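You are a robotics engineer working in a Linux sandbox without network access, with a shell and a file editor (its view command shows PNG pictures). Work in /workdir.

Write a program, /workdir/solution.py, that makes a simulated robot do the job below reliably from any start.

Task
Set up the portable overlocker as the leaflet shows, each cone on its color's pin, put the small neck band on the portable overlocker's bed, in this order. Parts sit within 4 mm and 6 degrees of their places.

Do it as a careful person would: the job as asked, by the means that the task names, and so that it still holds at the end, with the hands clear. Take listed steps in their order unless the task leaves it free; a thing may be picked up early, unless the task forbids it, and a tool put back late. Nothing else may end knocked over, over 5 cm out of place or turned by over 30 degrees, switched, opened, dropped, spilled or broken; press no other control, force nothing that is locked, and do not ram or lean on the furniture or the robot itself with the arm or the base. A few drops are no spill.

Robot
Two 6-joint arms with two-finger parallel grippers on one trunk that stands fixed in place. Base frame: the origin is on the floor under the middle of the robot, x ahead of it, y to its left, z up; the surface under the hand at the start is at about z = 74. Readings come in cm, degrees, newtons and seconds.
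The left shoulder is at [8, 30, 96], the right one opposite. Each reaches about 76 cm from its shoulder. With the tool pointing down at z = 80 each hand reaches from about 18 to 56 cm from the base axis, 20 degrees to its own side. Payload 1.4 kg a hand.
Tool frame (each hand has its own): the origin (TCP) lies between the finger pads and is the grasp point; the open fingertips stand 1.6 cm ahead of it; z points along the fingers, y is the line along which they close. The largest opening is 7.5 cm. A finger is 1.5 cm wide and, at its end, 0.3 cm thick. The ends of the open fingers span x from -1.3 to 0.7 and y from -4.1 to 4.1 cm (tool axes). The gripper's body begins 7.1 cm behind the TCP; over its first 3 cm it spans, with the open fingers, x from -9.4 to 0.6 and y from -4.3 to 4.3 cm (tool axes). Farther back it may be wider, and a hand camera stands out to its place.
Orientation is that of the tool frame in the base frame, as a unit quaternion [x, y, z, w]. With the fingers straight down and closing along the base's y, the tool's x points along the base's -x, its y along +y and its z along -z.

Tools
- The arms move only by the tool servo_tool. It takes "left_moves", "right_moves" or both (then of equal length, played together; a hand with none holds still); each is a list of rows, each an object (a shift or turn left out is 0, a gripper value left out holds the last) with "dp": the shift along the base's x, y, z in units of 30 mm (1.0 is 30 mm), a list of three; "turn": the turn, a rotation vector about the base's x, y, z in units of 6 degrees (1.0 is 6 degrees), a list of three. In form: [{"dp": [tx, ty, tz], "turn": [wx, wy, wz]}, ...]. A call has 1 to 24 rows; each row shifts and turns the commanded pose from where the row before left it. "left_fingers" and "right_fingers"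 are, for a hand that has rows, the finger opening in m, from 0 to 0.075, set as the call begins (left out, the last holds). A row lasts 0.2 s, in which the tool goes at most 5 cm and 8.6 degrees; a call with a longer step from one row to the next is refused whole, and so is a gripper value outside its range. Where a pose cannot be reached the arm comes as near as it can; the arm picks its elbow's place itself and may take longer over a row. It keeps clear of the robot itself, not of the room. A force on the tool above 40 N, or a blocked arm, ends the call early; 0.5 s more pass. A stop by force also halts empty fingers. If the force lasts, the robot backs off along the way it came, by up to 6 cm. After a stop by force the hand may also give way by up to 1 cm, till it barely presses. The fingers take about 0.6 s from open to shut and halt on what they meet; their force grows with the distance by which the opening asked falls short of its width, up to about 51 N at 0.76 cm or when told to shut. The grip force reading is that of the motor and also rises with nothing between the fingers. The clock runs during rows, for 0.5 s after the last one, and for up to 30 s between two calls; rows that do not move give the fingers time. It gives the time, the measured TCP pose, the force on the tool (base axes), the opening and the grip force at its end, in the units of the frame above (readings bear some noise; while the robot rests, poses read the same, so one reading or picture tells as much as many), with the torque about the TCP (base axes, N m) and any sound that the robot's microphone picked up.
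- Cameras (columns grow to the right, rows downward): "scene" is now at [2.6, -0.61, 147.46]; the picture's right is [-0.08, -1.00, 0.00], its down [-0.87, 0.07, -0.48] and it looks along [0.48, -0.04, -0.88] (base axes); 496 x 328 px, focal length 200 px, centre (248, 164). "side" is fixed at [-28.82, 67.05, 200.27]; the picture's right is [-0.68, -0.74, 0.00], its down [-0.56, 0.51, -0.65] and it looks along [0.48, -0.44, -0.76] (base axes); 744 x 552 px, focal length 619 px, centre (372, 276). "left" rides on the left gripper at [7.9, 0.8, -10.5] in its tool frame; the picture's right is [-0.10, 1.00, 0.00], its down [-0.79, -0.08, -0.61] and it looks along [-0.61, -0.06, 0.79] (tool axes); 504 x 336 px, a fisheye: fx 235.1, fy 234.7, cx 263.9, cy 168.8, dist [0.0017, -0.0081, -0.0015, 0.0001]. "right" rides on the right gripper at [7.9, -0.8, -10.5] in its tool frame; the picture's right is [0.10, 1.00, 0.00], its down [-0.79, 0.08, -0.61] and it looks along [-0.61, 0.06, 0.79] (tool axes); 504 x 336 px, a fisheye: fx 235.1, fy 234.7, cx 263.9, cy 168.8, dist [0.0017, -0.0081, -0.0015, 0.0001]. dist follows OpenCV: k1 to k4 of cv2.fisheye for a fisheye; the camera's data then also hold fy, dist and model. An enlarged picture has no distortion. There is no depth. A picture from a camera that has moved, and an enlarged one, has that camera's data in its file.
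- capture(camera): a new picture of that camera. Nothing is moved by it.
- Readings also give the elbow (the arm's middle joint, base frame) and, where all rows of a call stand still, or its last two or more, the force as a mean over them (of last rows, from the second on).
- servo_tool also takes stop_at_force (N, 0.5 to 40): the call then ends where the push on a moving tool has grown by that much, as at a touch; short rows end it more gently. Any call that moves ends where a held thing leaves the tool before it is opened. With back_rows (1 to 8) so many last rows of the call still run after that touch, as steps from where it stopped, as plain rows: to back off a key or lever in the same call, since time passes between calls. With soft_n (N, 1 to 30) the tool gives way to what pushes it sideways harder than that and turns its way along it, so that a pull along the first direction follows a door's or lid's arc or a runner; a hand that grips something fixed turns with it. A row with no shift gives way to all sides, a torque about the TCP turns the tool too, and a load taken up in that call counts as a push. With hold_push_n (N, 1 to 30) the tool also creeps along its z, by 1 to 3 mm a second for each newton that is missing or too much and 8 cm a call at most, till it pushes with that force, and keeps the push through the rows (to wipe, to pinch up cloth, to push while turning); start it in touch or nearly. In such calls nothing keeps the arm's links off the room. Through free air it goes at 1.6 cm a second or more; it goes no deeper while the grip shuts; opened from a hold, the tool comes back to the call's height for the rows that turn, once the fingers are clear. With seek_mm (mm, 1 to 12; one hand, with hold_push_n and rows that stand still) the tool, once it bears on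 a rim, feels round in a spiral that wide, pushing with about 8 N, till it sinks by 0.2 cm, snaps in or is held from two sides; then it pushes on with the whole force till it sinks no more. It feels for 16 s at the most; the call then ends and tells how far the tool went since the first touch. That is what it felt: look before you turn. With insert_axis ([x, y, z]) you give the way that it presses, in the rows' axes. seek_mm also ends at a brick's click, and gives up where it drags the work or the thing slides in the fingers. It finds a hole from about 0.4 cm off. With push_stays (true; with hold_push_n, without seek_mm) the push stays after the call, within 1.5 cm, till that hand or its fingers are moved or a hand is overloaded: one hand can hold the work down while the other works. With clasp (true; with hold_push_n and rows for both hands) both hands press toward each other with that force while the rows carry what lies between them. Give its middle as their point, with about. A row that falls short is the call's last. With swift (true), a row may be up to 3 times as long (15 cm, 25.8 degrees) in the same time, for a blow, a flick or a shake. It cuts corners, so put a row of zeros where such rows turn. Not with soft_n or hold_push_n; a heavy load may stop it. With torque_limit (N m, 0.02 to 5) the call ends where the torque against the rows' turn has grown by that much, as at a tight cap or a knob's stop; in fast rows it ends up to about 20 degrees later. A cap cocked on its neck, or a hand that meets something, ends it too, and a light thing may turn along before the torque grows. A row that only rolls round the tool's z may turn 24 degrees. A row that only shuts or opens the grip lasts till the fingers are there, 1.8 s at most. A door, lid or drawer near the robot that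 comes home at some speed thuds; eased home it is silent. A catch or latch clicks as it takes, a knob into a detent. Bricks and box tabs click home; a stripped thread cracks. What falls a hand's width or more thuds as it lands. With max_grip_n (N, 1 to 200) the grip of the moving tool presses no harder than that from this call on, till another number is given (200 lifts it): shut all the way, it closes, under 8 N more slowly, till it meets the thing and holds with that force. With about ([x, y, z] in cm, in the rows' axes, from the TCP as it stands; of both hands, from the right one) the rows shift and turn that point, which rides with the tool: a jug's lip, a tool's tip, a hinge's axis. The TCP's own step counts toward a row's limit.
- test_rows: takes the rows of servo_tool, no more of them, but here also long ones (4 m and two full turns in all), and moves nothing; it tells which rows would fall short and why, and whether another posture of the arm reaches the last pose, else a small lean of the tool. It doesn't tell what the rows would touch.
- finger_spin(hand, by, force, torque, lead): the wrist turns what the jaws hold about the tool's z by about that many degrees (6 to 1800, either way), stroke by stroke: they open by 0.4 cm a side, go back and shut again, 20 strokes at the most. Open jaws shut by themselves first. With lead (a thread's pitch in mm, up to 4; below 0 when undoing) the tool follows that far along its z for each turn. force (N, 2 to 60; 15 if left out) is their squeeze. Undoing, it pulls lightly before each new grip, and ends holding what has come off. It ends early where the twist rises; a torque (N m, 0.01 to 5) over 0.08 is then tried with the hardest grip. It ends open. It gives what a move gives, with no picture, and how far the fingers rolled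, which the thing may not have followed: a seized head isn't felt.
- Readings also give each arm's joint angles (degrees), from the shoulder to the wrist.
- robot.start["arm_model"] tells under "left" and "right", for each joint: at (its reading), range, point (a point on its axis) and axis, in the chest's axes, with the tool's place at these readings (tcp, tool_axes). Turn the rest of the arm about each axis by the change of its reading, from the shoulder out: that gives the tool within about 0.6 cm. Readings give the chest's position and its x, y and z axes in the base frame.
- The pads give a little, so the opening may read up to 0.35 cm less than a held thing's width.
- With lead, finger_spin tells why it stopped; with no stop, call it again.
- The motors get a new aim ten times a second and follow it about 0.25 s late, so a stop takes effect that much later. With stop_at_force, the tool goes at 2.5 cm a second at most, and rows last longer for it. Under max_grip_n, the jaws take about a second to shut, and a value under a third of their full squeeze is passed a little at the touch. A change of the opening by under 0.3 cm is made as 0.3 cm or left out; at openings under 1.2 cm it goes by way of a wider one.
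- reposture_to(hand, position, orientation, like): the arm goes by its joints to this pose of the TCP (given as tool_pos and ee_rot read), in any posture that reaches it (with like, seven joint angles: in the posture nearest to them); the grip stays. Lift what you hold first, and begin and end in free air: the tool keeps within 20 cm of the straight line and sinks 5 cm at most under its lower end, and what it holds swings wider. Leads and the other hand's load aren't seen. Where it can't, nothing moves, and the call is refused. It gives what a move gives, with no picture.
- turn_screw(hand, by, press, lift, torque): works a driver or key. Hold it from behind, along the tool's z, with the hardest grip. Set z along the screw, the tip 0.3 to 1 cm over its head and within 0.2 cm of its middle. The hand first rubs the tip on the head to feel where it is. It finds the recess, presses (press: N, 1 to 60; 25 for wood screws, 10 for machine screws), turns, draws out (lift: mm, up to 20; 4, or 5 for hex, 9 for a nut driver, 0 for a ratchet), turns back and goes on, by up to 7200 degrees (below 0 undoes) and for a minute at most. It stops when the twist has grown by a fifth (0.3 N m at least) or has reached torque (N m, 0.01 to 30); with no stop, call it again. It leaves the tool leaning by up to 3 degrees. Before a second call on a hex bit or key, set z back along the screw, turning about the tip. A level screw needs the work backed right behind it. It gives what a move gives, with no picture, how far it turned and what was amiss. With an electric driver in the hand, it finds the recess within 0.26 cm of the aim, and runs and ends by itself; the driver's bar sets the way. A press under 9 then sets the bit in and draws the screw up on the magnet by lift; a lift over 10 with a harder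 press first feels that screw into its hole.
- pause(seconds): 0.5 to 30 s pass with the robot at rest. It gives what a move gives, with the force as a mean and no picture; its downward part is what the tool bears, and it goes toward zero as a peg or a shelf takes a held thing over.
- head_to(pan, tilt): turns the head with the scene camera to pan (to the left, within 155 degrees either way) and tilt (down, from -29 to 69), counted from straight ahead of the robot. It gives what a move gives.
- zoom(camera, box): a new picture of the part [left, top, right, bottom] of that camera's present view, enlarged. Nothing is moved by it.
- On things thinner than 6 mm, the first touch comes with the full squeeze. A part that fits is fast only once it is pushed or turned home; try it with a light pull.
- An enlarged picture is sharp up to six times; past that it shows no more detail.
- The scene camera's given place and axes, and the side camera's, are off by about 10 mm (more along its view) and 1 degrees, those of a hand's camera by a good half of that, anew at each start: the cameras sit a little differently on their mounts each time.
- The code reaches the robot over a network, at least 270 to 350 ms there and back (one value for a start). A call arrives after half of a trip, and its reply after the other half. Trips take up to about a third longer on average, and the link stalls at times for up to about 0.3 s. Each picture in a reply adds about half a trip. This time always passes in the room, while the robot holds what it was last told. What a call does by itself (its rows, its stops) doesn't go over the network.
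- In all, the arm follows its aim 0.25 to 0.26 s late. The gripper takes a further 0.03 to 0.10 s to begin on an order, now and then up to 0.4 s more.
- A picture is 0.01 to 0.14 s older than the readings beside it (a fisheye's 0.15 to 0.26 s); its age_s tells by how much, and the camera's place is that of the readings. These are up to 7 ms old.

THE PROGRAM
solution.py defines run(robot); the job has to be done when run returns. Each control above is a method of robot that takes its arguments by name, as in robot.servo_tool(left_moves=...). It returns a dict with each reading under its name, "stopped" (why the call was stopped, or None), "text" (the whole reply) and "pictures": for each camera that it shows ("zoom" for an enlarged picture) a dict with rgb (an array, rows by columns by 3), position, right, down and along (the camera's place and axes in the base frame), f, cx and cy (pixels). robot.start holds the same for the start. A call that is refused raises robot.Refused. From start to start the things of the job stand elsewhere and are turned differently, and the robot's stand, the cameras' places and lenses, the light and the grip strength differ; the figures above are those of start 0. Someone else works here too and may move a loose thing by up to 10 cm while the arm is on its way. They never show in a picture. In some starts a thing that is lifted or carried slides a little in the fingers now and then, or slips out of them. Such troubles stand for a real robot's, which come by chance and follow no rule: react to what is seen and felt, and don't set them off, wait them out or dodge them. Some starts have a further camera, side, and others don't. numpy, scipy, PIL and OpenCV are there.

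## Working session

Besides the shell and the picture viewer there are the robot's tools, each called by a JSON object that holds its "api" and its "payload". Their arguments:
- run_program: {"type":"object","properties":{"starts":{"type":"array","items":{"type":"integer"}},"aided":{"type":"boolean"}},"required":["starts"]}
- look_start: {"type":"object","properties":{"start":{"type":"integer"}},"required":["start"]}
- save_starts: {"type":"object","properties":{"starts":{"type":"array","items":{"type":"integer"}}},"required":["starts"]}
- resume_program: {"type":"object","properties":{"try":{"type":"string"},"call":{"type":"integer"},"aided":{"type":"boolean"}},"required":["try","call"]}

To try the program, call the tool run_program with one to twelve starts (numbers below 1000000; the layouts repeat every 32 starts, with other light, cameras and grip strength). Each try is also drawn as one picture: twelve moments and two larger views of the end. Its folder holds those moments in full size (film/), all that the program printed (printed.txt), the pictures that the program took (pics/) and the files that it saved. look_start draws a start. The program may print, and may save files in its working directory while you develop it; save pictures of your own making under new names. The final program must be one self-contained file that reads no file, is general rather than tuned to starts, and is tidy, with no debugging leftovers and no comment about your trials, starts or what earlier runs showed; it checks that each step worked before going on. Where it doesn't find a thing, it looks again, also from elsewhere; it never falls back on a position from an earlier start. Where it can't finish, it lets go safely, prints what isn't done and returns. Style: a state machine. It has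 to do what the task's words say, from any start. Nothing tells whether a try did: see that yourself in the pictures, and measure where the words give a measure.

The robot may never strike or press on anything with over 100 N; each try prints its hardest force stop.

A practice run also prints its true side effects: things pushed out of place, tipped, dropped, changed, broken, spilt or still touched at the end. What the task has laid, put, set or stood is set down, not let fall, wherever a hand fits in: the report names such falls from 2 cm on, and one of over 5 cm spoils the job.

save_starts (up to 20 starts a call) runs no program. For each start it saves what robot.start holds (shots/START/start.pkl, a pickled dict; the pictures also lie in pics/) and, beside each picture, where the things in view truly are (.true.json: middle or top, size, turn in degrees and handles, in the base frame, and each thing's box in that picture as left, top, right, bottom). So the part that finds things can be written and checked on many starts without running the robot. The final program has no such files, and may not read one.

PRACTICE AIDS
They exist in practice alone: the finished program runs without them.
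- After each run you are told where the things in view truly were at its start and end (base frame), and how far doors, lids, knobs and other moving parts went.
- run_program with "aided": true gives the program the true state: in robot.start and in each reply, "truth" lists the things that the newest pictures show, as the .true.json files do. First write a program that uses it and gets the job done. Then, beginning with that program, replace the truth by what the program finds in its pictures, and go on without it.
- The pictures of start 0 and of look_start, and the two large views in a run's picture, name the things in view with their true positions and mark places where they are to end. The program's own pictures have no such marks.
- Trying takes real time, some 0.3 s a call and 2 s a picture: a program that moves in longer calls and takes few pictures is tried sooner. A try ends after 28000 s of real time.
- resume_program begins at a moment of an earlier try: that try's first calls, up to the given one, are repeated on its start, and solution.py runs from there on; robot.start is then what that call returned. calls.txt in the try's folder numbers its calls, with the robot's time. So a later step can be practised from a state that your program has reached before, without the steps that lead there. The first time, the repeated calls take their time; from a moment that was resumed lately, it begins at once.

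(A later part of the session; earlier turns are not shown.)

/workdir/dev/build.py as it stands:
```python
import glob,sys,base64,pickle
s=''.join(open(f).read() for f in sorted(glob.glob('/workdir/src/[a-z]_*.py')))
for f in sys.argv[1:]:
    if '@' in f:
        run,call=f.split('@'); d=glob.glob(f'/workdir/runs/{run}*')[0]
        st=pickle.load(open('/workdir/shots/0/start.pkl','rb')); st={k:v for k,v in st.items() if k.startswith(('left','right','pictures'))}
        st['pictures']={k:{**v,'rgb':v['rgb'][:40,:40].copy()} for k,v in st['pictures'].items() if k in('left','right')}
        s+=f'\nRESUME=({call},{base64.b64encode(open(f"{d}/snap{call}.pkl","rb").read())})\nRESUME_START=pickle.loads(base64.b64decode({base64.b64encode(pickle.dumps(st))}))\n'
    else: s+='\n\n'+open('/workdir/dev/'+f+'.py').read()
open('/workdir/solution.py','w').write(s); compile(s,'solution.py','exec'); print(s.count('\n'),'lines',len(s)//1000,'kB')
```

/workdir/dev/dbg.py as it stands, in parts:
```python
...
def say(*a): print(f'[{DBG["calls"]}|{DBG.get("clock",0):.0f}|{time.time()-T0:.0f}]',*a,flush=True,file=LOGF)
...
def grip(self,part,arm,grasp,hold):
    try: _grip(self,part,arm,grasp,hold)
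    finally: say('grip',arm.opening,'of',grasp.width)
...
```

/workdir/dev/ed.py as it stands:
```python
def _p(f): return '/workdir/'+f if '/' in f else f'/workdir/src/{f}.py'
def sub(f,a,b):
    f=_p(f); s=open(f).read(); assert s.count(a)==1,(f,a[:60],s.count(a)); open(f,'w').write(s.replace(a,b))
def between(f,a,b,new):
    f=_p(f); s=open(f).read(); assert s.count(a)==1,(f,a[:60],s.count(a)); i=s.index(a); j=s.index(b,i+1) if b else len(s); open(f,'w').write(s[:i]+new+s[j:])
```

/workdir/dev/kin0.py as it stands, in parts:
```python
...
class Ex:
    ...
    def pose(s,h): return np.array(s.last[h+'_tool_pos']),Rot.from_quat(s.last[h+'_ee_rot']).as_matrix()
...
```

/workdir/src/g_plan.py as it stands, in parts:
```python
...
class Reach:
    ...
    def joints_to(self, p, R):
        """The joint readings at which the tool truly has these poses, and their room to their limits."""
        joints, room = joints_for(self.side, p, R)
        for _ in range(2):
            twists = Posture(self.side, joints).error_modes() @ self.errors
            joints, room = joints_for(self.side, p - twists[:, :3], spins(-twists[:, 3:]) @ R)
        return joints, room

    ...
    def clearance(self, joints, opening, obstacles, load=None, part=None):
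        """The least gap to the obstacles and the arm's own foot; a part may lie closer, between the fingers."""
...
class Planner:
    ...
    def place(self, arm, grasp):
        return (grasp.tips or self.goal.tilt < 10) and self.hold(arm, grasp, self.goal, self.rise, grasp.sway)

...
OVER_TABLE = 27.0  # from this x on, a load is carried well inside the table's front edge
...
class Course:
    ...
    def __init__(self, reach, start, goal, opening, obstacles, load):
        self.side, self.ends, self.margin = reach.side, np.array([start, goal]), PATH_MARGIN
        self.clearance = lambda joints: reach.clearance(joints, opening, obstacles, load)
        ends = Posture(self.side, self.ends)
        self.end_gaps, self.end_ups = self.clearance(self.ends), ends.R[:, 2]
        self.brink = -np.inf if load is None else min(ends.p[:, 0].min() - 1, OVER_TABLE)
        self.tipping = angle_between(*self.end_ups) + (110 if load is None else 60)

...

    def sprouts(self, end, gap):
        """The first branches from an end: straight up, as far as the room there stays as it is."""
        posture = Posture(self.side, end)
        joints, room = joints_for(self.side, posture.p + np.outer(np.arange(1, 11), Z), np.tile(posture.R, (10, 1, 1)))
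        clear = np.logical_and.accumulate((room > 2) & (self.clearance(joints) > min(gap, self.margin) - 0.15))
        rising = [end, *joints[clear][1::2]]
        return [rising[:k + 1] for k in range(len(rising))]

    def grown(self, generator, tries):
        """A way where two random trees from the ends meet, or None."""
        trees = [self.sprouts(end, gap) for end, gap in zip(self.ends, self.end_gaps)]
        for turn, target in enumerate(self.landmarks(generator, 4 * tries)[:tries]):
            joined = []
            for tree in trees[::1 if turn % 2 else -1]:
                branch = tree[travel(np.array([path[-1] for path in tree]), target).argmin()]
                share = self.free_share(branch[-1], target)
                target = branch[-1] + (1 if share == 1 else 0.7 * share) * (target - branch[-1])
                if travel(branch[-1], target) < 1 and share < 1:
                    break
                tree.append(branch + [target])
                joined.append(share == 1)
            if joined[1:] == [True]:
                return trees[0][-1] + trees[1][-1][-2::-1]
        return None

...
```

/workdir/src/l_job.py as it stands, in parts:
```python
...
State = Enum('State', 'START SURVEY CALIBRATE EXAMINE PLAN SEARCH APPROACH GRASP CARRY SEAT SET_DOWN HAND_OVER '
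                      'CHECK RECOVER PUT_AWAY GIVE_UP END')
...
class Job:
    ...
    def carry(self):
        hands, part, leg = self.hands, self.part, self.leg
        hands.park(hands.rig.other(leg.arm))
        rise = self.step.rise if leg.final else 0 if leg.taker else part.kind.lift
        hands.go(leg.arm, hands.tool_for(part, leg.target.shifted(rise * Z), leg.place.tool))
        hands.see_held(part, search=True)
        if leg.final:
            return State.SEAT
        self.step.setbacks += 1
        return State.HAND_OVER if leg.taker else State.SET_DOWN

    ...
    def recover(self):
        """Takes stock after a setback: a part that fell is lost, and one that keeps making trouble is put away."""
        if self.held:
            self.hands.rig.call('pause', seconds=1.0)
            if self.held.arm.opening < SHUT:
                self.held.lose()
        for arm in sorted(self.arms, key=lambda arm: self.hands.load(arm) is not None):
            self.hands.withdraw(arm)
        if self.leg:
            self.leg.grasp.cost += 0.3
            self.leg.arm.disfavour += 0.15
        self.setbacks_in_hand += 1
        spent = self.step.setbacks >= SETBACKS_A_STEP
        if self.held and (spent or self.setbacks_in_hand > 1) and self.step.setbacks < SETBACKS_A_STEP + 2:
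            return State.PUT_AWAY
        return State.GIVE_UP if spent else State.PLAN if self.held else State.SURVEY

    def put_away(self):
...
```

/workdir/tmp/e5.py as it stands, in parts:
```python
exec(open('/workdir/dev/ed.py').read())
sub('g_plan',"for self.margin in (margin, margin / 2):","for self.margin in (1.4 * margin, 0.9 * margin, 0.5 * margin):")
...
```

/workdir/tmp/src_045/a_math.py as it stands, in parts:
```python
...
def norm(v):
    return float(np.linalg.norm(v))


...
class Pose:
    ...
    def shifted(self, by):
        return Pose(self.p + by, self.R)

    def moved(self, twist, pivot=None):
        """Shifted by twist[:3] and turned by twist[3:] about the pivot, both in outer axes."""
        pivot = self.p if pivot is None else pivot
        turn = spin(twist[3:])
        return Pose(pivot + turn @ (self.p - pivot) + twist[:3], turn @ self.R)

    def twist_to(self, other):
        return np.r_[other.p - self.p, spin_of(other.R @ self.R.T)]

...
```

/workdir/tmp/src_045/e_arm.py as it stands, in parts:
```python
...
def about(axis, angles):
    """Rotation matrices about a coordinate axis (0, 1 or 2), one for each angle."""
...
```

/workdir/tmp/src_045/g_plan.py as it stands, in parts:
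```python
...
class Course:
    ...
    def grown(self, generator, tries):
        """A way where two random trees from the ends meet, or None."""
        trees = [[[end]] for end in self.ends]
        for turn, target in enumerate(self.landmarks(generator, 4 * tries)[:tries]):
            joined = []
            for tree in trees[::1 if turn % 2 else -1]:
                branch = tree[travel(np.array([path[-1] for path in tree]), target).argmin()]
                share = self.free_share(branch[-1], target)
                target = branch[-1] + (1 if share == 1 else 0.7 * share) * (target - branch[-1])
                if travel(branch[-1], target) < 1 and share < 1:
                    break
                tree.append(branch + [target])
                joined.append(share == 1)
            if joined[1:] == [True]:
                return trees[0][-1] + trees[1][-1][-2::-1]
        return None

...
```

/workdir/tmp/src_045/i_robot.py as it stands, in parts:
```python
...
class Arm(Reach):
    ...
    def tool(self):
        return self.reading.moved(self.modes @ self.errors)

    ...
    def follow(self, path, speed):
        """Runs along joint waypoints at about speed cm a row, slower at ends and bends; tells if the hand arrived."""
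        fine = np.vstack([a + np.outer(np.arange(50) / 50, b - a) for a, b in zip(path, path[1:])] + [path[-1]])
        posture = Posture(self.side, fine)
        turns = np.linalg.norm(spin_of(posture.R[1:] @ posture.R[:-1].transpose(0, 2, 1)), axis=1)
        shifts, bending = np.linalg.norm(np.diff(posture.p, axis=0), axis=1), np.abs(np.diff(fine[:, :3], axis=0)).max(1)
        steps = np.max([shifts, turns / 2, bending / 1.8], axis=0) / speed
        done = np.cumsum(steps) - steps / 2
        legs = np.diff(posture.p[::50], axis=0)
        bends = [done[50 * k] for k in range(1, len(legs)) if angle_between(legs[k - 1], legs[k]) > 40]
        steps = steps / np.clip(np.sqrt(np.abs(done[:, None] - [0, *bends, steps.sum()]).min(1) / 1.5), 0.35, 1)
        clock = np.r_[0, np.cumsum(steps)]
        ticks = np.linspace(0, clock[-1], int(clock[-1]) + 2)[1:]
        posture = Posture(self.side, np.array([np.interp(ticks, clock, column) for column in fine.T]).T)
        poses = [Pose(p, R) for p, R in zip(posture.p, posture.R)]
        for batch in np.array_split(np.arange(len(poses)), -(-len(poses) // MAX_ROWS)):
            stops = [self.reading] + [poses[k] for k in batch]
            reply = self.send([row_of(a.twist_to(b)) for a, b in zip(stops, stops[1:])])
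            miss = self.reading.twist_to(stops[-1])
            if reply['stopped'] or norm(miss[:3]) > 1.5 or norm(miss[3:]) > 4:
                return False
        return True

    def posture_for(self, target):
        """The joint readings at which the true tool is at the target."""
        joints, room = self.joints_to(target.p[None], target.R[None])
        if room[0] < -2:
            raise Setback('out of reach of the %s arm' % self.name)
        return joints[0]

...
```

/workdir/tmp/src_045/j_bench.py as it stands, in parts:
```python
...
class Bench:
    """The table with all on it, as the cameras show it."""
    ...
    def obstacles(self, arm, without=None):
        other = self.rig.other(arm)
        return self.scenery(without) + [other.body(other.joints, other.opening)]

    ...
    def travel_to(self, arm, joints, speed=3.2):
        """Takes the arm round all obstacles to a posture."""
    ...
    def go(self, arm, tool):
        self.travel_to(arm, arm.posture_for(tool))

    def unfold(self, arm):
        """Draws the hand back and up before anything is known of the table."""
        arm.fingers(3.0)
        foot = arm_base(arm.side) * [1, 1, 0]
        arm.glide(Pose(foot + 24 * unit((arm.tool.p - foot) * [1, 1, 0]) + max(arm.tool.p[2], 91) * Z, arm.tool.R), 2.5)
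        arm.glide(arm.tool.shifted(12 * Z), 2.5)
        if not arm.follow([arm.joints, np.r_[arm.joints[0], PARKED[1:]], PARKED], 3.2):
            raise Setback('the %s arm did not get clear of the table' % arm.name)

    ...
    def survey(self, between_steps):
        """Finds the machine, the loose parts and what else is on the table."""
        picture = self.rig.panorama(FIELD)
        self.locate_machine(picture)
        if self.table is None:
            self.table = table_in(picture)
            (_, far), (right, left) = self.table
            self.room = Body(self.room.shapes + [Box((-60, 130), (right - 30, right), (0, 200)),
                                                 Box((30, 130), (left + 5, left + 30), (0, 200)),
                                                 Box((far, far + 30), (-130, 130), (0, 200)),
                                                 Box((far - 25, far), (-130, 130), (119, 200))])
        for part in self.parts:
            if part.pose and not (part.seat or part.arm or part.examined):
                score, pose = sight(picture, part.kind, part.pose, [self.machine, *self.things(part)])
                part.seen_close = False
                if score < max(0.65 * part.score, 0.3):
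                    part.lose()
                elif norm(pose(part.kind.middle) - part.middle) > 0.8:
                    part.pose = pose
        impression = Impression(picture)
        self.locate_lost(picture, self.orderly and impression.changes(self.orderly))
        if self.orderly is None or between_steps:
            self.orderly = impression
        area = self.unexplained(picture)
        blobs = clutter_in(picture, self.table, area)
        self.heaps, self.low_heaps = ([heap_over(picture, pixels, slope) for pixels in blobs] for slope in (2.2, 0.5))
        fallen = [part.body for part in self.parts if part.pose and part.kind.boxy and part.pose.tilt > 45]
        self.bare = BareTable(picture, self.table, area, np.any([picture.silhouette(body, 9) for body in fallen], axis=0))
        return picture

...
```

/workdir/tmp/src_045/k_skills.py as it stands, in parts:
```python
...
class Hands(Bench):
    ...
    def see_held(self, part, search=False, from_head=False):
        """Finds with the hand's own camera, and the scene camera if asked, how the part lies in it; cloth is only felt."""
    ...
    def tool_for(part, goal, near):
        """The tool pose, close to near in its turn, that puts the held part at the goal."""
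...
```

View /workdir/runs/047_start110/film.png

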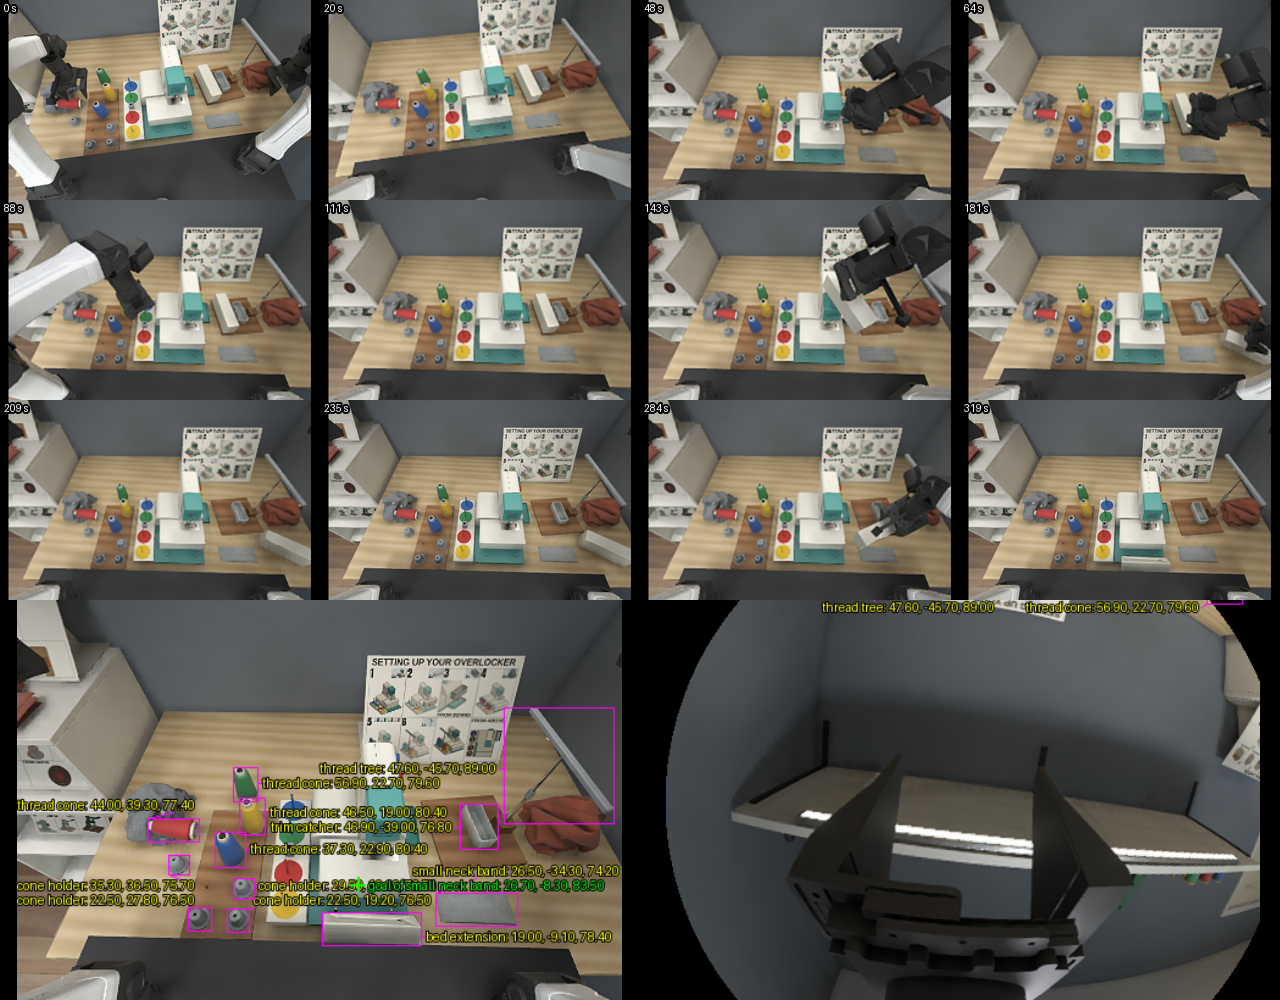

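```bash
cd /workdir && cat > tmp/e1.py <<'EOF'
exec(open('/workdir/dev/ed.py').read())
between('g_plan','    def sprouts(self','    def grown(self','')
sub('g_plan','trees = [self.sprouts(end, gap) for end, gap in zip(self.ends, self.end_gaps)]','trees = [[[end]] for end in self.ends]')
sub('g_plan','min(ends.p[:, 0].min() - 1, OVER_TABLE)','min(ends.p[:, 0].min() - 2, OVER_TABLE)')
sub('i_robot','''            miss = self.reading.twist_to(stops[-1])
            if reply['stopped'] or''','''            miss = self.reading.twist_to(stops[-1])
            if reply['stopped']:
                reached = np.argmin([norm(pose.p - self.reading.p) for pose in stops])
                self.exit = stops[max(reached - 3, 0)].moved(self.modes @ self.errors)
            if reply['stopped'] or''')
sub('j_bench','''    def unfold(self, arm):''','''    def bring(self, part, tool):
        """Carries the part to a tool pose or, where it would pass close by something, to a roomier spot beside that."""
        arm, shifts = part.arm, np.vstack([0 * X, 1.3 * about(2, np.arange(0, 360, 45)) @ X])
        arm.posture_for(tool)
        joints, room = arm.joints_to(tool.p + shifts, np.tile(tool.R, (len(shifts), 1, 1)))
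        gaps = np.minimum(arm.clearance(joints, arm.opening, self.obstacles(arm, part), part.grip(part.kind.skin)), 1.5)
        gaps[1:] -= np.where(room[1:] > 4, 0.55, np.inf)
        self.travel_to(arm, joints[gaps.argmax()])

    def unfold(self, arm):''')
sub('l_job','hands.go(leg.arm, hands.tool_for(part, leg.target.shifted(rise * Z), leg.place.tool))','hands.bring(part, hands.tool_for(part, leg.target.shifted(rise * Z), leg.place.tool))')
sub('l_job','''        return State.GIVE_UP if spent else State.PLAN if self.held else State.SURVEY
''','''        if spent or not self.held:
            return State.GIVE_UP if spent else State.SURVEY
        self.hands.see_held(self.held, search=True)
        return State.PLAN
''')
sub('j_bench','''fallen = [part.body for part in self.parts if part.pose and part.kind.boxy and part.pose.tilt > 45]''','''fallen = [part.body for part in self.parts if part.pose and part.kind.boxy and part.handled and not part.seat]''')
EOF
python tmp/e1.py; cat dev/dbg.py | head -120
```

```text
import pickle,time,traceback,os
np.set_printoptions(suppress=True,precision=2,linewidth=200)
T0=time.time(); DBG={'n':0,'truth':None,'calls':0}; LOGF=open('log.txt','w')
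def say(*a): print(f'[{DBG["calls"]}|{DBG.get("clock",0):.0f}|{time.time()-T0:.0f}]',*a,flush=True,file=LOGF)
_call=Rig.call
def call(self,control,**kw):
    try: r=_call(self,control,**kw)
    except Exception as e: say('REFUSED',control,e); raise
    DBG['calls']+=1; DBG['clock']=r.get('clock',DBG.get('clock',0))
    if r.get('truth') and r.get('pictures'): DBG['truth']=r['truth']
    if r.get('stopped'): say('STOPPED',str(r['stopped'])[:110])
    if 'sound' in r.get('text','').lower(): say('SOUND',[l for l in r['text'].split('\n') if 'sound' in l.lower()])
    DBG['last']=r
    return r
Rig.call=call
def overlay(pic,bodies,tag,others=(),scale=2):
    im=cv2.resize((255*(pic.rgb[...,::-1]/255.)**.75).astype(np.uint8),None,fx=scale,fy=scale,interpolation=cv2.INTER_CUBIC)
    for b in bodies:
        e=Edges(pic,b,[o for o in bodies if o is not b]+list(others),b.pose.p)
        for u,w in zip(e.pixels,e.crease):
            cv2.circle(im,tuple(np.round(((u+.5)*scale-.5)*8).astype(int)),6,(255,255,0) if w else (255,0,255),-1,cv2.LINE_AA,3)
    cv2.imwrite(f'o{DBG["calls"]:04d}_{tag}.jpg',im,[1,85])
def true_machine():
    for t in DBG['truth'] or []:
        if 'top' in t: DBG['M']=upright(t['top'],t['yaw'])@Pose((11,17,-9.5))
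    return DBG.get('M')
def versus(bench,part):
    M=true_machine()
    if M is None: return ''
    mine=bench.machine.pose.local(part.middle); C=[t for t in DBG['truth'] if t['name'].split()[-1]==part.name.split()[-1] and 'centre' in t]
    if not C: return 'untold'
    t=min(C,key=lambda t:norm(M.local(t['centre'])-mine))
    return f"err {mine-M.local(t['centre'])} true tilt {t.get('tilt')} yaw {t.get('yaw')}"
_refit=Bench.refit
def refit(self,part,pictures,cov,search=True,widen=False):
    b=part.pose; q=_refit(self,part,pictures,cov,search,widen); d=b.twist_to(part.pose)
    say(f'refit {part.name} q{q:.2f} at',self.machine.pose.local(part.pose.p),f't{part.pose.tilt:.1f} y{part.pose.yaw:.1f} d{norm(d[:3]):.2f}/{norm(d[3:]):.1f}',versus(self,part))
    for i,p in enumerate(pictures): overlay(p,[part.body,self.machine],part.name.split()[-1]+str(i),self.things(part))
    return q
Bench.refit=refit
_learn=Arm.learn
def learn(self,pic,lm,others):
    b=self.tool; f=_learn(self,pic,lm,others); d=b.twist_to(self.tool)
    if f<.5 or norm(d[:3])>.3 or norm(d[3:])>.6 or not self.calibrated: say(f'learn {self.name} q{f:.2f} n{DBG["fit"].agreed:.0f}',d if f else '')
    if not self.calibrated: overlay(pic,[lm],'cal',others,1)
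    return f
Arm.learn=learn
_fm=Arm.find_mount
def fm(self,pic):
    q,m=_fm(self,pic); say(f'mount {self.name} q{q:.2f}',self.given_mount.twist_to(m),pic.white); return q,m
Arm.find_mount=fm
_survey=Bench.survey
def survey(self,*a):
    p=_survey(self,*a); overlay(p,[self.machine]+[q.body for q in self.parts if q.pose],'survey',scale=1)
    lost=[q.name for q in self.parts if not q.pose]; say('survey M',self.machine.pose.p,f'{self.machine.pose.yaw:.1f}','lost',lost,'heaps',len(self.heaps))
    return p
Bench.survey=survey
_ex=Bench.examine
def examine(self,part):
    b=part.pose; _ex(self,part); say('examined',b(part.kind.middle),f't{b.tilt:.0f} ->',part.middle,f't{part.pose.tilt:.0f} z',part.pose.R[:,2],versus(self,part))
Bench.examine=examine
_sh=shows_holes
def shows_holes(p,pose):
    r=_sh(p,pose); say('holes',r,f'facing {unit(p.pose.p-pose.p)@pose.R[:,2]:.2f}'); overlay(p,[Body(extension_shapes(),pose)],'under'); return r
_lower=Hands.lower
def lower(self,part,goal,force,least):
    b=goal.local(part.pose.p); h=_lower(self,part,goal,force,least); say(f'lower F{force} from {b} h {h:.2f}',goal.local(part.pose.p)[:2],part.arm.force.round()); return h
Hands.lower=lower
_grip=Hands.grip
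def grip(self,part,arm,grasp,hold):
    try: _grip(self,part,arm,grasp,hold)
    finally: say('grip',arm.opening,'of',grasp.width)
Hands.grip=grip
_follow=Arm.follow
def follow(self,path,speed):
    ok=_follow(self,path,speed)
    if not ok: say('MISS joints',self.joints,'path',np.round(path).astype(int).tolist(),txt(DBG['last']))
    return ok
Arm.follow=follow
def traced(name):
    f=getattr(Job,name)
    def g(self):
        if name not in('plan','survey'): say('==',name.upper(),self.step.name)
        try: r=f(self)
        except Setback as e: say('!! SETBACK',e); raise
        if name=='plan' and r not in(State.SEARCH,State.EXAMINE):
            l=self.leg; d=lambda s:s and f'{s.cost:.1f}(t{angle_between(s.tool.R[:,2],-Z):.0f} h{heading(s.tool.R[:,2]):.0f})'
            say(f'== PLAN {self.step.name} {l.cost:.1f} {l.arm.name} w{l.grasp.width}',self.part.pose.p,d(l.pick),d(l.place),'final' if l.final else f'via {l.target.p} {l.target.yaw:.0f}/{l.target.tilt:.0f}','air' if l.taker else '','yield' if self.hands.heaps_yield else '')
        return r
    setattr(Job,name,g)
for _s in State:
    if _s is not State.END: traced(_s.name.lower())
def txt(r): return (r['text'].split('clock')[0]+'|'+r['text'].split('head pan')[1][20:]).replace('\n',' ')[:600]
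FITS=[]; _fit=fit_pose
def fit_pose(body,pictures,covariance,others=(),pivot=None,search=True,thorough=False):
    pics=[(int(p.rgb.sum()),p.pose,p.white,list(p.blockers)) for p in pictures]
    f=DBG['fit']=_fit(body,pictures,covariance,others,pivot,search,thorough)
    if pictures[0].rgb.shape[1]<600 and len(FITS)<400: FITS.append(dict(call=DBG['calls'],pics=pics,body=body,cov=covariance,others=list(others),pivot=pivot,search=search,fit=f,truth=DBG['truth']))
    return f
def dump():
    import sys,types
    m=types.ModuleType(__name__); m.__dict__.update(globals()); sys.modules[__name__]=m
    pickle.dump(FITS,open('fits.pkl','wb'))
_run=run
def run(robot):
    try: _run(robot)
    finally: dump(); print(f'real {time.time()-T0:.0f}s, cpu {time.process_time():.0f}s, {DBG["calls"]} calls, {__import__("resource").getrusage(0).ru_maxrss>>10} MB')
SETBACKS_A_STEP=int(5)
import io,base64
def snapshot(job):
    import sys,types
    m=types.ModuleType(__name__); m.__dict__.update(globals()); sys.modules[__name__]=m
    kinds=[s.kind for s in job.steps]
    class P(pickle.Pickler):
        def persistent_id(s,o):
            if o is job.robot: return 'robot'
            if isinstance(o,Kind): return kinds.index(o)
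    with open(f'snap{DBG["calls"]}.pkl','wb') as f: P(f).dump(job.__dict__)
def restore(job,data):
    kinds=[s.kind for s in job.steps]; robot=job.robot
```

```bash
cd /workdir && cat > tmp/e1.py <<'EOF'
exec(open('/workdir/dev/ed.py').read())
sub('dev/dbg.py','def traced(name):','''_bring=Bench.bring
def bring(self,part,tool):
    t=time.process_time(); _bring(self,part,tool); d=part.arm.tool.p-tool.p; t=time.process_time()-t
    if norm(d[:2])>.8 or t>3: say('bring aside',d,f'{t:.0f}s')
Bench.bring=bring
def traced(name):''')
sub('dev/sm','| via |yield','| via |yield|aside')
EOF
python tmp/e1.py; python dev/build.py dbg
```

```text
2828 lines 144 kB
```

{"api": "run_program", "payload": {"starts": [110,112,115,116,117,118], "aided": true}}

```text
start 110: the program ran to its end; ended at 1199 s after 683 calls; force stops 0; side effects: none; picture: runs/048_start110/film.png
truly, at the start (base frame, cm): cone holder middle [22.5, 27.8, 76.5], turned 90.0 degrees; thread cone middle [46.5, 19.0, 80.4], turned 90.0 degrees; cone holder middle [22.5, 19.2, 76.5], turned 90.0 degrees; thread cone middle [44.0, 39.3, 77.4], turned -2.0 degrees; cone holder middle [35.3, 36.5, 75.7], turned -31.0 degrees; thread cone middle [56.9, 22.7, 79.6], turned -139.0 degrees; cone holder middle [29.5, 19.2, 76.5], turned 90.0 degrees; thread cone middle [37.3, 22.9, 80.4], turned 135.0 degrees; thread tree middle [47.6, -45.7, 89.0], turned 7.0 degrees; bed extension middle [45.9, -30.8, 78.4], turned -83.0 degrees; trim catcher middle [46.9, -39.0, 76.8], turned 7.0 degrees; small neck band middle [26.5, -34.3, 74.2], its own corners [[23.0, -42.2, 74.1], [29.6, -42.3, 74.1], [29.9, -42.2, 74.2], [23.3, -42.2, 74.3]], 55% lying open; portable overlocker's bed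 top [26.7, -8.3, 83.5], turned 0.0 degrees; cone board middle [35.0, 23.5, 75.1], turned -90.0 degrees; orange shorts middle [47.5, -59.5, 78.2], its own corners (two of the hem, then the upper outer ends) [[42.7, -56.7, 74.1], [46.1, -65.1, 74.1], [51.3, -61.9, 74.4], [51.2, -57.0, 74.1]], the middle of its top edge [54.9, -57.5, 74.2], 19% lying open; grey cardigan middle [49.4, 46.1, 76.6], its own corners (two of the hem, then the upper outer ends) [[50.3, 53.3, 74.3], [56.5, 38.0, 74.3], [49.2, 40.6, 74.5], [43.9, 46.2, 74.3]], the middle of its top edge [55.4, 48.6, 74.2], 16% lying open
truly, at the end (base frame, cm): cone holder middle [32.5, 8.7, 79.2], turned 128.0 degrees; thread cone middle [25.7, 8.5, 83.5], turned 59.0 degrees; cone holder middle [25.6, 8.7, 79.2], turned 43.0 degrees; thread cone middle [32.6, 8.9, 83.5], turned -126.0 degrees; cone holder middle [50.0, 8.7, 79.2], turned -42.0 degrees; thread cone middle [42.9, 8.6, 83.5], turned -161.0 degrees; cone holder middle [42.9, 8.6, 79.2], turned 147.0 degrees; thread cone middle [49.8, 8.7, 83.5], turned 119.0 degrees; thread tree middle [37.7, 8.7, 91.7], turned 0.0 degrees; bed extension middle [24.6, -8.3, 79.8], turned 0.0 degrees; trim catcher middle [47.3, -21.1, 77.2], turned 0.0 degrees; small neck band middle [26.9, -7.4, 83.7], its own corners [[30.8, 0.3, 83.6], [24.2, 0.8, 83.6], [24.1, 0.4, 83.8], [30.7, 0.2, 83.8]], 55% lying open; portable overlocker's bed top [26.7, -8.3, 83.5], turned 0.0 degrees
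setback: the trim catcher is not where it was
setback: the trim catcher is not in its place
setback: the trim catcher is not in its place
all done
real 799s, cpu 145s, 683 calls, 443 MB

start 112: the program ran to its end; ended at 928 s after 535 calls; force stops 0; side effects: none; picture: runs/048_start112/film.png
truly, at the start (base frame, cm): cone holder middle [28.1, 33.5, 76.5], turned 89.0 degrees; thread cone middle [52.0, 24.3, 80.4], turned 89.0 degrees; cone holder middle [28.0, 24.9, 76.5], turned 89.0 degrees; thread cone middle [47.3, 35.5, 80.4], turned 49.0 degrees; cone holder middle [35.1, 38.1, 76.2], turned 60.0 degrees; thread cone middle [63.4, 39.0, 76.3], turned 128.0 degrees; cone holder middle [35.0, 24.8, 76.5], turned 89.0 degrees; thread cone middle [43.0, 24.5, 80.4], turned 89.0 degrees; thread tree middle [52.4, -41.4, 89.0], turned -2.0 degrees; bed extension middle [52.8, -26.5, 78.4], turned -92.0 degrees; trim catcher middle [52.6, -34.7, 76.8], turned -2.0 degrees; small neck band middle [31.5, -29.3, 74.2], its own corners [[28.0, -37.2, 74.1], [34.6, -37.3, 74.1], [34.9, -37.2, 74.2], [28.3, -37.2, 74.3]], 55% lying open; portable overlocker's bed top [31.5, -1.8, 83.5], turned -1.0 degrees; cone board middle [40.5, 29.0, 75.1], turned -91.0 degrees; fittings board middle [52.6, -33.7, 76.0], turned -92.0 degrees; grey cardigan middle [54.5, 50.9, 76.8], its own corners (two of the hem, then the upper outer ends) [[55.3, 58.3, 74.3], [61.5, 43.0, 74.3], [54.4, 45.4, 74.5], [48.8, 51.1, 74.2]], the middle of its top edge [60.3, 53.6, 74.2], 16% lying open
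truly, at the end (base frame, cm): cone holder middle [37.7, 15.1, 79.2], turned 63.0 degrees; thread cone middle [30.7, 15.2, 83.5], turned 69.0 degrees; cone holder middle [30.7, 15.2, 79.2], turned 84.0 degrees; thread cone middle [37.7, 15.0, 83.5], turned 16.0 degrees; cone holder middle [55.1, 14.7, 79.2], turned -7.0 degrees; thread cone middle [48.0, 15.0, 83.5], turned 30.0 degrees; cone holder middle [48.1, 14.9, 79.2], turned 79.0 degrees; thread cone middle [55.1, 14.6, 83.5], turned 78.0 degrees; thread tree middle [42.9, 15.0, 91.7], turned -1.0 degrees; bed extension middle [29.4, -1.7, 79.8], turned -1.0 degrees; trim catcher middle [51.8, -15.0, 77.2], turned 178.0 degrees; small neck band middle [31.2, -2.0, 84.0], its own corners [[28.6, -10.1, 83.6], [35.1, -9.3, 83.6], [34.8, -9.7, 83.7], [28.2, -10.0, 83.8]], 54% lying open; portable overlocker's bed top [31.5, -1.8, 83.5], turned -1.0 degrees
all done
real 584s, cpu 95s, 535 calls, 425 MB

start 115: the program ran to its end; ended at 1007 s after 564 calls; force stops 0; side effects: none; picture: runs/048_start115/film.png
truly, at the start (base frame, cm): cone holder middle [27.5, 32.8, 76.5], turned 90.0 degrees; thread cone middle [50.6, 29.4, 80.4], turned 51.0 degrees; cone holder middle [27.5, 24.2, 76.5], turned 90.0 degrees; thread cone middle [42.5, 33.0, 80.4], turned 90.0 degrees; cone holder middle [26.0, 40.5, 75.7], turned -25.0 degrees; thread cone middle [60.5, 26.9, 79.6], turned 59.0 degrees; cone holder middle [34.5, 24.2, 76.5], turned 90.0 degrees; thread cone middle [42.5, 24.0, 80.4], turned 90.0 degrees; thread tree middle [54.1, -40.5, 89.0], turned 5.0 degrees; bed extension middle [52.9, -25.6, 78.4], turned -85.0 degrees; trim catcher middle [53.5, -33.8, 76.8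], turned 5.0 degrees; small neck band middle [31.5, -29.3, 74.2], its own corners [[28.0, -37.2, 74.1], [34.6, -37.3, 74.1], [34.9, -37.2, 74.2], [28.3, -37.2, 74.3]], 55% lying open; portable overlocker's bed top [31.7, -3.3, 83.5], turned 0.0 degrees; cone board middle [40.0, 28.5, 75.1], turned -90.0 degrees; fittings board middle [53.4, -32.8, 76.0], turned -85.0 degrees; grey cardigan middle [54.5, 50.9, 76.8], its own corners (two of the hem, then the upper outer ends) [[55.3, 58.3, 74.3], [61.5, 43.0, 74.3], [54.4, 45.4, 74.5], [48.8, 51.1, 74.2]], the middle of its top edge [60.3, 53.6, 74.2], 16% lying open
truly, at the end (base frame, cm): cone holder middle [48.0, 13.7, 79.2], turned 69.0 degrees; thread cone middle [30.6, 13.7, 83.5], turned 19.0 degrees; cone holder middle [37.5, 13.7, 79.2], turned 84.0 degrees; thread cone middle [37.6, 13.5, 83.5], turned 53.0 degrees; cone holder middle [30.6, 13.7, 79.2], turned -89.0 degrees; thread cone middle [47.9, 13.7, 83.5], turned 43.0 degrees; cone holder middle [55.0, 13.7, 79.2], turned 80.0 degrees; thread cone middle [55.2, 13.7, 83.5], turned 80.0 degrees; thread tree middle [42.1, 13.7, 91.7], turned 0.0 degrees; bed extension middle [29.5, -3.2, 79.8], turned 0.0 degrees; trim catcher middle [52.4, -15.9, 77.2], turned 0.0 degrees; small neck band middle [32.6, -3.8, 84.0], its own corners [[28.3, -11.1, 83.6], [34.9, -11.9, 83.6], [35.2, -11.7, 83.7], [28.6, -11.4, 83.7]], 52% lying open; portable overlocker's bed top [31.7, -3.3, 83.5], turned 0.0 degrees
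all done
real 639s, cpu 92s, 564 calls, 423 MB

start 116: the program ran to its end; ended at 969 s after 557 calls; force stops 0; side effects: none; picture: runs/048_start116/film.png
truly, at the start (base frame, cm): cone holder middle [27.5, 32.8, 76.5], turned 90.0 degrees; thread cone middle [51.5, 24.0, 80.4], turned 90.0 degrees; cone holder middle [27.5, 24.2, 76.5], turned 90.0 degrees; thread cone middle [42.5, 33.0, 80.4], turned 90.0 degrees; cone holder middle [37.4, 41.3, 75.7], turned -141.0 degrees; thread cone middle [59.9, 24.5, 79.6], turned 159.0 degrees; cone holder middle [34.5, 24.2, 76.5], turned 90.0 degrees; thread cone middle [42.5, 24.0, 80.4], turned 90.0 degrees; thread tree middle [51.0, -39.9, 89.0], turned -3.0 degrees; bed extension middle [51.8, -24.9, 78.4], turned -93.0 degrees; trim catcher middle [51.4, -33.1, 76.8], turned -3.0 degrees; small neck band middle [31.5, -29.3, 74.2], its own corners [[28.0, -37.2, 74.1], [34.6, -37.3, 74.1], [34.9, -37.2, 74.2], [28.3, -37.2, 74.3]], 55% lying open; portable overlocker's bed top [31.7, -3.3, 83.5], turned 0.0 degrees; cone board middle [40.0, 28.5, 75.1], turned -90.0 degrees; fittings board middle [51.4, -32.1, 76.0], turned -93.0 degrees; grey cardigan middle [54.5, 50.9, 76.8], its own corners (two of the hem, then the upper outer ends) [[55.3, 58.3, 74.3], [61.5, 43.0, 74.3], [54.4, 45.4, 74.5], [48.8, 51.1, 74.2]], the middle of its top edge [60.3, 53.6, 74.2], 16% lying open
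truly, at the end (base frame, cm): cone holder middle [37.5, 13.7, 79.2], turned 58.0 degrees; thread cone middle [30.6, 13.6, 83.5], turned 60.0 degrees; cone holder middle [30.5, 13.6, 79.2], turned 81.0 degrees; thread cone middle [37.4, 13.9, 83.5], turned 57.0 degrees; cone holder middle [55.0, 13.7, 79.2], turned -171.0 degrees; thread cone middle [47.7, 14.6, 83.9], turned 143.0 degrees; cone holder middle [47.9, 13.6, 79.2], turned 80.0 degrees; thread cone middle [55.1, 13.6, 83.5], turned 65.0 degrees; thread tree middle [33.5, 9.4, 81.6], turned -24.0 degrees; bed extension middle [29.7, -3.3, 79.8], turned 0.0 degrees; trim catcher middle [52.4, -16.0, 77.2], turned 0.0 degrees; small neck band middle [31.5, -29.3, 74.2], its own corners [[28.0, -37.2, 74.1], [34.6, -37.3, 74.1], [34.9, -37.2, 74.2], [28.3, -37.2, 74.3]], 55% lying open; portable overlocker's bed top [31.7, -3.3, 83.5], turned 0.0 degrees
setback: out of reach of the left arm
setback: the thread tree is not in its place
setback: no way to bring the thread tree to its place
setback: no way to bring the thread tree to its place
setback: no way to bring the thread tree to its place
setback: no way to bring the thread tree to its place
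not done: thread tree, neck band
real 636s, cpu 150s, 557 calls, 420 MB

start 117: the program ran to its end; ended at 896 s after 512 calls; force stops 0; side effects: none; picture: runs/048_start117/film.png
truly, at the start (base frame, cm): cone holder middle [32.5, 27.8, 76.5], turned 90.0 degrees; thread cone middle [57.8, 28.8, 80.4], turned 53.0 degrees; cone holder middle [32.5, 19.2, 76.5], turned 90.0 degrees; thread cone middle [47.5, 28.0, 80.4], turned 90.0 degrees; cone holder middle [37.5, 36.0, 75.7], turned -122.0 degrees; thread cone middle [64.9, 19.2, 79.6], turned 60.0 degrees; cone holder middle [39.5, 19.2, 76.5], turned 90.0 degrees; thread cone middle [47.5, 19.0, 80.4], turned 90.0 degrees; thread tree middle [55.1, -45.7, 89.0], turned -3.0 degrees; bed extension middle [59.8, -31.2, 78.4], turned 94.0 degrees; trim catcher middle [55.5, -39.0, 76.8], turned -3.0 degrees; small neck band middle [36.5, -34.3, 74.2], its own corners [[33.0, -42.2, 74.1], [39.6, -42.3, 74.1], [39.9, -42.2, 74.2], [33.3, -42.2, 74.3]], 55% lying open; portable overlocker's bed top [36.7, -8.3, 83.5], turned 0.0 degrees; cone board middle [45.0, 23.5, 75.1], turned -90.0 degrees; fittings board middle [55.5, -38.0, 76.0], turned -93.0 degrees; grey cardigan middle [59.5, 45.9, 76.8], its own corners (two of the hem, then the upper outer ends) [[60.3, 53.3, 74.3], [66.5, 38.0, 74.3], [59.4, 40.4, 74.5], [53.8, 46.1, 74.2]], the middle of its top edge [65.3, 48.6, 74.2], 16% lying open
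truly, at the end (base frame, cm): cone holder middle [42.6, 8.7, 79.2], turned 80.0 degrees; thread cone middle [35.6, 8.7, 83.5], turned 12.0 degrees; cone holder middle [35.6, 8.7, 79.2], turned 89.0 degrees; thread cone middle [42.4, 8.6, 83.5], turned 59.0 degrees; cone holder middle [53.0, 8.7, 79.2], turned -153.0 degrees; thread cone middle [53.0, 8.5, 83.5], turned 41.0 degrees; cone holder middle [60.0, 8.7, 79.2], turned 89.0 degrees; thread cone middle [60.2, 8.6, 83.5], turned 89.0 degrees; thread tree middle [47.1, 8.9, 91.7], turned 0.0 degrees; bed extension middle [34.5, -8.3, 79.8], turned 180.0 degrees; trim catcher middle [57.4, -21.0, 77.2], turned 0.0 degrees; small neck band middle [38.0, -7.8, 84.3], its own corners [[40.4, -0.3, 83.6], [36.2, -1.9, 83.6], [33.7, -0.8, 84.2], [39.9, 0.3, 84.1]], 50% lying open; portable overlocker's bed top [36.7, -8.3, 83.5], turned 0.0 degrees
all done
real 566s, cpu 84s, 512 calls, 417 MB

start 118: the program ran to its end; ended at 1469 s after 847 calls; force stops 0; side effects: none; picture: runs/048_start118/film.png
truly, at the start (base frame, cm): cone holder middle [22.5, 57.8, 76.5], turned 90.0 degrees; thread cone middle [46.5, 49.0, 80.4], turned 90.0 degrees; cone holder middle [22.5, 49.2, 76.5], turned 90.0 degrees; thread cone middle [37.9, 60.7, 80.4], turned -158.0 degrees; cone holder middle [25.3, 66.8, 75.7], turned 100.0 degrees; thread cone middle [49.2, 57.5, 80.4], turned -125.0 degrees; cone holder middle [29.5, 49.2, 76.5], turned 90.0 degrees; thread cone middle [37.5, 49.0, 80.4], turned 90.0 degrees; thread tree middle [45.4, -16.9, 89.0], turned -1.0 degrees; bed extension middle [45.8, -1.9, 78.4], turned -91.0 degrees; trim catcher middle [45.6, -10.1, 76.8], turned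 -1.0 degrees; small neck band middle [26.5, -4.3, 74.2], its own corners [[23.0, -12.2, 74.1], [29.6, -12.3, 74.1], [29.9, -12.2, 74.2], [23.3, -12.2, 74.3]], 55% lying open; portable overlocker's bed top [26.7, 21.7, 83.5], turned 0.0 degrees; orange shorts middle [47.5, -29.5, 78.2], its own corners (two of the hem, then the upper outer ends) [[42.7, -26.7, 74.1], [46.1, -35.1, 74.1], [51.3, -31.9, 74.4], [51.2, -27.0, 74.1]], the middle of its top edge [54.9, -27.5, 74.2], 19% lying open; cone board middle [35.0, 53.5, 75.1], turned -90.0 degrees; fittings board middle [45.6, -9.1, 76.0], turned -91.0 degrees
truly, at the end (base frame, cm): cone holder middle [32.6, 38.7, 79.2], turned 45.0 degrees; thread cone middle [25.7, 38.7, 83.5], turned 76.0 degrees; cone holder middle [25.6, 38.7, 79.2], turned 40.0 degrees; thread cone middle [32.7, 38.6, 83.5], turned 166.0 degrees; cone holder middle [43.0, 38.7, 79.2], turned 49.0 degrees; thread cone middle [43.0, 38.7, 83.5], turned -144.0 degrees; cone holder middle [50.0, 38.7, 79.2], turned 78.0 degrees; thread cone middle [50.0, 38.7, 83.5], turned 69.0 degrees; thread tree middle [37.1, 38.8, 91.7], turned 0.0 degrees; bed extension middle [24.6, 21.8, 79.8], turned 1.0 degrees; trim catcher middle [47.3, 9.0, 77.2], turned 0.0 degrees; small neck band middle [28.6, 20.3, 84.0], its own corners [[25.2, 12.7, 83.6], [31.8, 12.3, 83.6], [31.2, 12.6, 83.8], [24.6, 12.9, 83.6]], 56% lying open; portable overlocker's bed top [26.7, 21.7, 83.5], turned 0.0 degrees
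setback: the trim catcher does not go in
setback: the trim catcher does not go in
all done
real 984s, cpu 148s, 847 calls, 421 MB
```

```bash
cd /workdir && dev/sm 048
```

```text
## 048_start110 all done real 799s, cpu 145s, 683 calls, 443 MB 
[62] bring aside [-1.31 -0.1 0.32] 8s
[104] !! SETBACK the trim catcher is not where it was
[122] bring aside [-1. -0.96 0.23] 0s
[155] !! SETBACK the trim catcher is not in its place
[175] bring aside [-0.82 -0.73 0.36] 0s
[210] !! SETBACK the trim catcher is not in its place
[230] bring aside [-0.82 -0.86 0.2 ] 0s
[468] == PLAN red cone 5.1 left w5.3 [43.06 31.9 76.53] 0.3(t20 h56) 0.2(t11 h35) via [27.62 41.09 76.98] 60/96 
[572] == PLAN thread tree 3.7 right w1.4 [ 44.58 -47.83 74.81] 0.2(t50 h4) 0.9(t50 h30) via [27. -8. 88.8] 30/0 air 
[663] bring aside [-0.31 -0.16 0.24] 3s
## 048_start112 all done real 584s, cpu 95s, 535 calls, 425 MB 
[71] bring aside [-1.37 0.07 0.17] 3s
[121] bring aside [-0.9 -1.15 0.04] 1s
[320] == PLAN green cone 5.1 left w5.3 [59.94 37. 77.16] 0.2(t25 h34) 0.4(t24 h-30) via [24.66 53.98 76.98] 60/96 
## 048_start115 all done real 639s, cpu 92s, 564 calls, 423 MB 
[72] bring aside [-1.36 0. 0.27] 3s
[126] bring aside [-0.96 -0.84 0.26] 0s
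[456] == PLAN thread tree 2.5 right w1.4 [ 53.15 -42.61 74.69] 0.2(t40 h2) 0.5(t40 h30) via [ 34. -20. 82.8] 30/0 air 
## 048_start116 not done: thread tree, neck band real 636s, cpu 150s, 557 calls, 420 MB 
[66] bring aside [-1.3 -0.18 0.17] 3s
[102] == PLAN trim catcher 2.0 right w0.25 [ 52.82 -33.77 74.47] 0.3(t20 h-3) 0.3(t20 h-30) via [ 34.98 -51.62 74. ] 150/0 
[144] bring aside [-0.94 -0.99 0.08] 2s
[316] !! SETBACK out of reach of the left arm
[318] == PLAN blue cone 1.5 left w4.5 [56.26 13.22 86.61] None 0.2(t12 h33) via [34.98 44.38 74.01] 0/0 
[528] !! SETBACK the thread tree is not in its place
[536] !! SETBACK no way to bring the thread tree to its place
[543] !! SETBACK no way to bring the thread tree to its place
[550] !! SETBACK no way to bring the thread tree to its place
[557] !! SETBACK no way to bring the thread tree to its place
## 048_start117 all done real 566s, cpu 84s, 512 calls, 417 MB 
[63] bring aside [-1.62 -0.09 0.05] 1s
[90] == PLAN trim catcher 2.0 right w0.25 [ 56.82 -38.44 74.39] 0.3(t20 h-4) 0.3(t20 h-30) via [ 34.88 -47.88 74. ] 150/0 
[138] bring aside [-1.08 -0.94 -0.03] 1s
## 048_start118 all done real 984s, cpu 148s, 847 calls, 421 MB 
[74] bring aside [-1.04 0.03 0.21] 2s
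[110] == PLAN trim catcher 2.4 right w0.25 [45.64 -9.91 74.22] 0.3(t11 h-4) 0.3(t10 h0) via [ 33.48 -31.56 74. ] 0/0 
[121] bring aside [-0.22 0.14 -0.01] 10s
[149] bring aside [-0.97 -0.93 0.15] 4s
[245] !! SETBACK the trim catcher does not go in
[248] bring aside [-1.04 -1.04 0.03] 0s
[349] !! SETBACK the trim catcher does not go in
[393] bring aside [-0.9 -0.96 0.29] 1s
```

```bash
cd /workdir; dev/lg 048_start116 | awk -F'[[|]' '$2>=470 && $2<=537' | cut -c1-170; ls runs/048_start116 | grep -E "^o0(49|50|51|52|53)"
```

```text
[470|820|498] refit yellow cone q0.72 at [-12.06 -0.09 3.85] t0.3 y-29.9 d0.07/0.6 err [0.06 0.01 0. ] T 0 yaw 60.0
[478|826|503] survey M [43.6 13.12 74. ] 0.4 lost [] heaps 3
[478|826|511] == PLAN thread tree 1.0 right w1.45 [52.1 -40.55 74.91] 0.8(t68 h57) 0.2(t69 h60) final 
[483|844|517] learn right q0.63 n118 [0.19 0.23 0.15 0.3 0.17 -0.07]
[483|844|517] refit thread tree q0.84 at [8.24 -53.58 1.01] t1.0 y-3.0 d0.20/0.2 err [-0.02 0.26 0.21] T 1 yaw -3.0
[487|849|520] refit thread tree q0.88 at [8.33 -53.66 1.12] t1.1 y-2.9 d0.16/0.3 err [-0. 0.22 0.31] T 1 yaw -3.0
[490|854|522] grip 1.41 of 1.45
[492|857|524] refit thread tree q0.82 at [8.17 -53.65 6.13] t1.6 y-3.0 d0.09/0.6 err [0.09 0.28 0.33] T 1 yaw -3.0
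[497|869|533] learn right q0.00 n0 
[497|869|533] refit thread tree q0.84 at [0.17 -0.18 8.55] t0.2 y0.1 d0.10/0.3 err [0.1 0.3 0.15] T 1 yaw 0.0
[502|874|538] refit thread tree q0.80 at [0.08 -0.81 8.35] t0.8 y0.3 d0.67/1.0 err [-0.04 -0.01 0.05] T 1 yaw 0.0
[509|879|544] refit thread tree q0.74 at [0.32 -0.13 7.92] t0.7 y0.4 d0.24/0.3 err [-0.05 -0.02 0.02] T 1 yaw 0.0
[513|890|551] lower F3 from [-0.08 0.03 3.49] h -0.12 [0.29 0.36] [-1. -1. 4.]
[518|895|556] learn right q0.00 n0 
[519|895|558] refit thread tree q0.15 at [0.29 0.36 3.38] t1.1 y0.2 d0.00/0.0 err [9.4 4.41 9.97] T 60 yaw -24.0
[525|908|564] refit thread tree q0.28 at [0.54 1.24 2.44] t6.0 y2.0 d1.31/5.3 err [9.68 4.07 8.97] T 60 yaw -24.0
[528|912|566] refit thread tree q0.23 at [0.54 1.24 2.44] t6.0 y2.0 d0.00/0.0 err [9.68 4.07 8.97] T 60 yaw -24.0
[528|912|566] !! SETBACK the thread tree is not in its place
[528|912|566] == RECOVER thread tree
[536|917|577] survey M [43.6 13.12 74. ] 0.4 lost [] heaps 4
[536|917|587] !! SETBACK no way to bring the thread tree to its place
[536|917|587] == RECOVER thread tree
o0492_tree0.jpg
o0497_tree0.jpg
o0502_tree0.jpg
o0502_tree1.jpg
o0502_tree2.jpg
o0502_tree3.jpg
o0509_tree0.jpg
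o0509_tree1.jpg
o0509_tree2.jpg
o0509_tree3.jpg
o0519_tree0.jpg
o0519_tree1.jpg
o0525_tree0.jpg
o0525_tree1.jpg
o0528_tree0.jpg
o0528_tree1.jpg
o0536_survey.jpg
```

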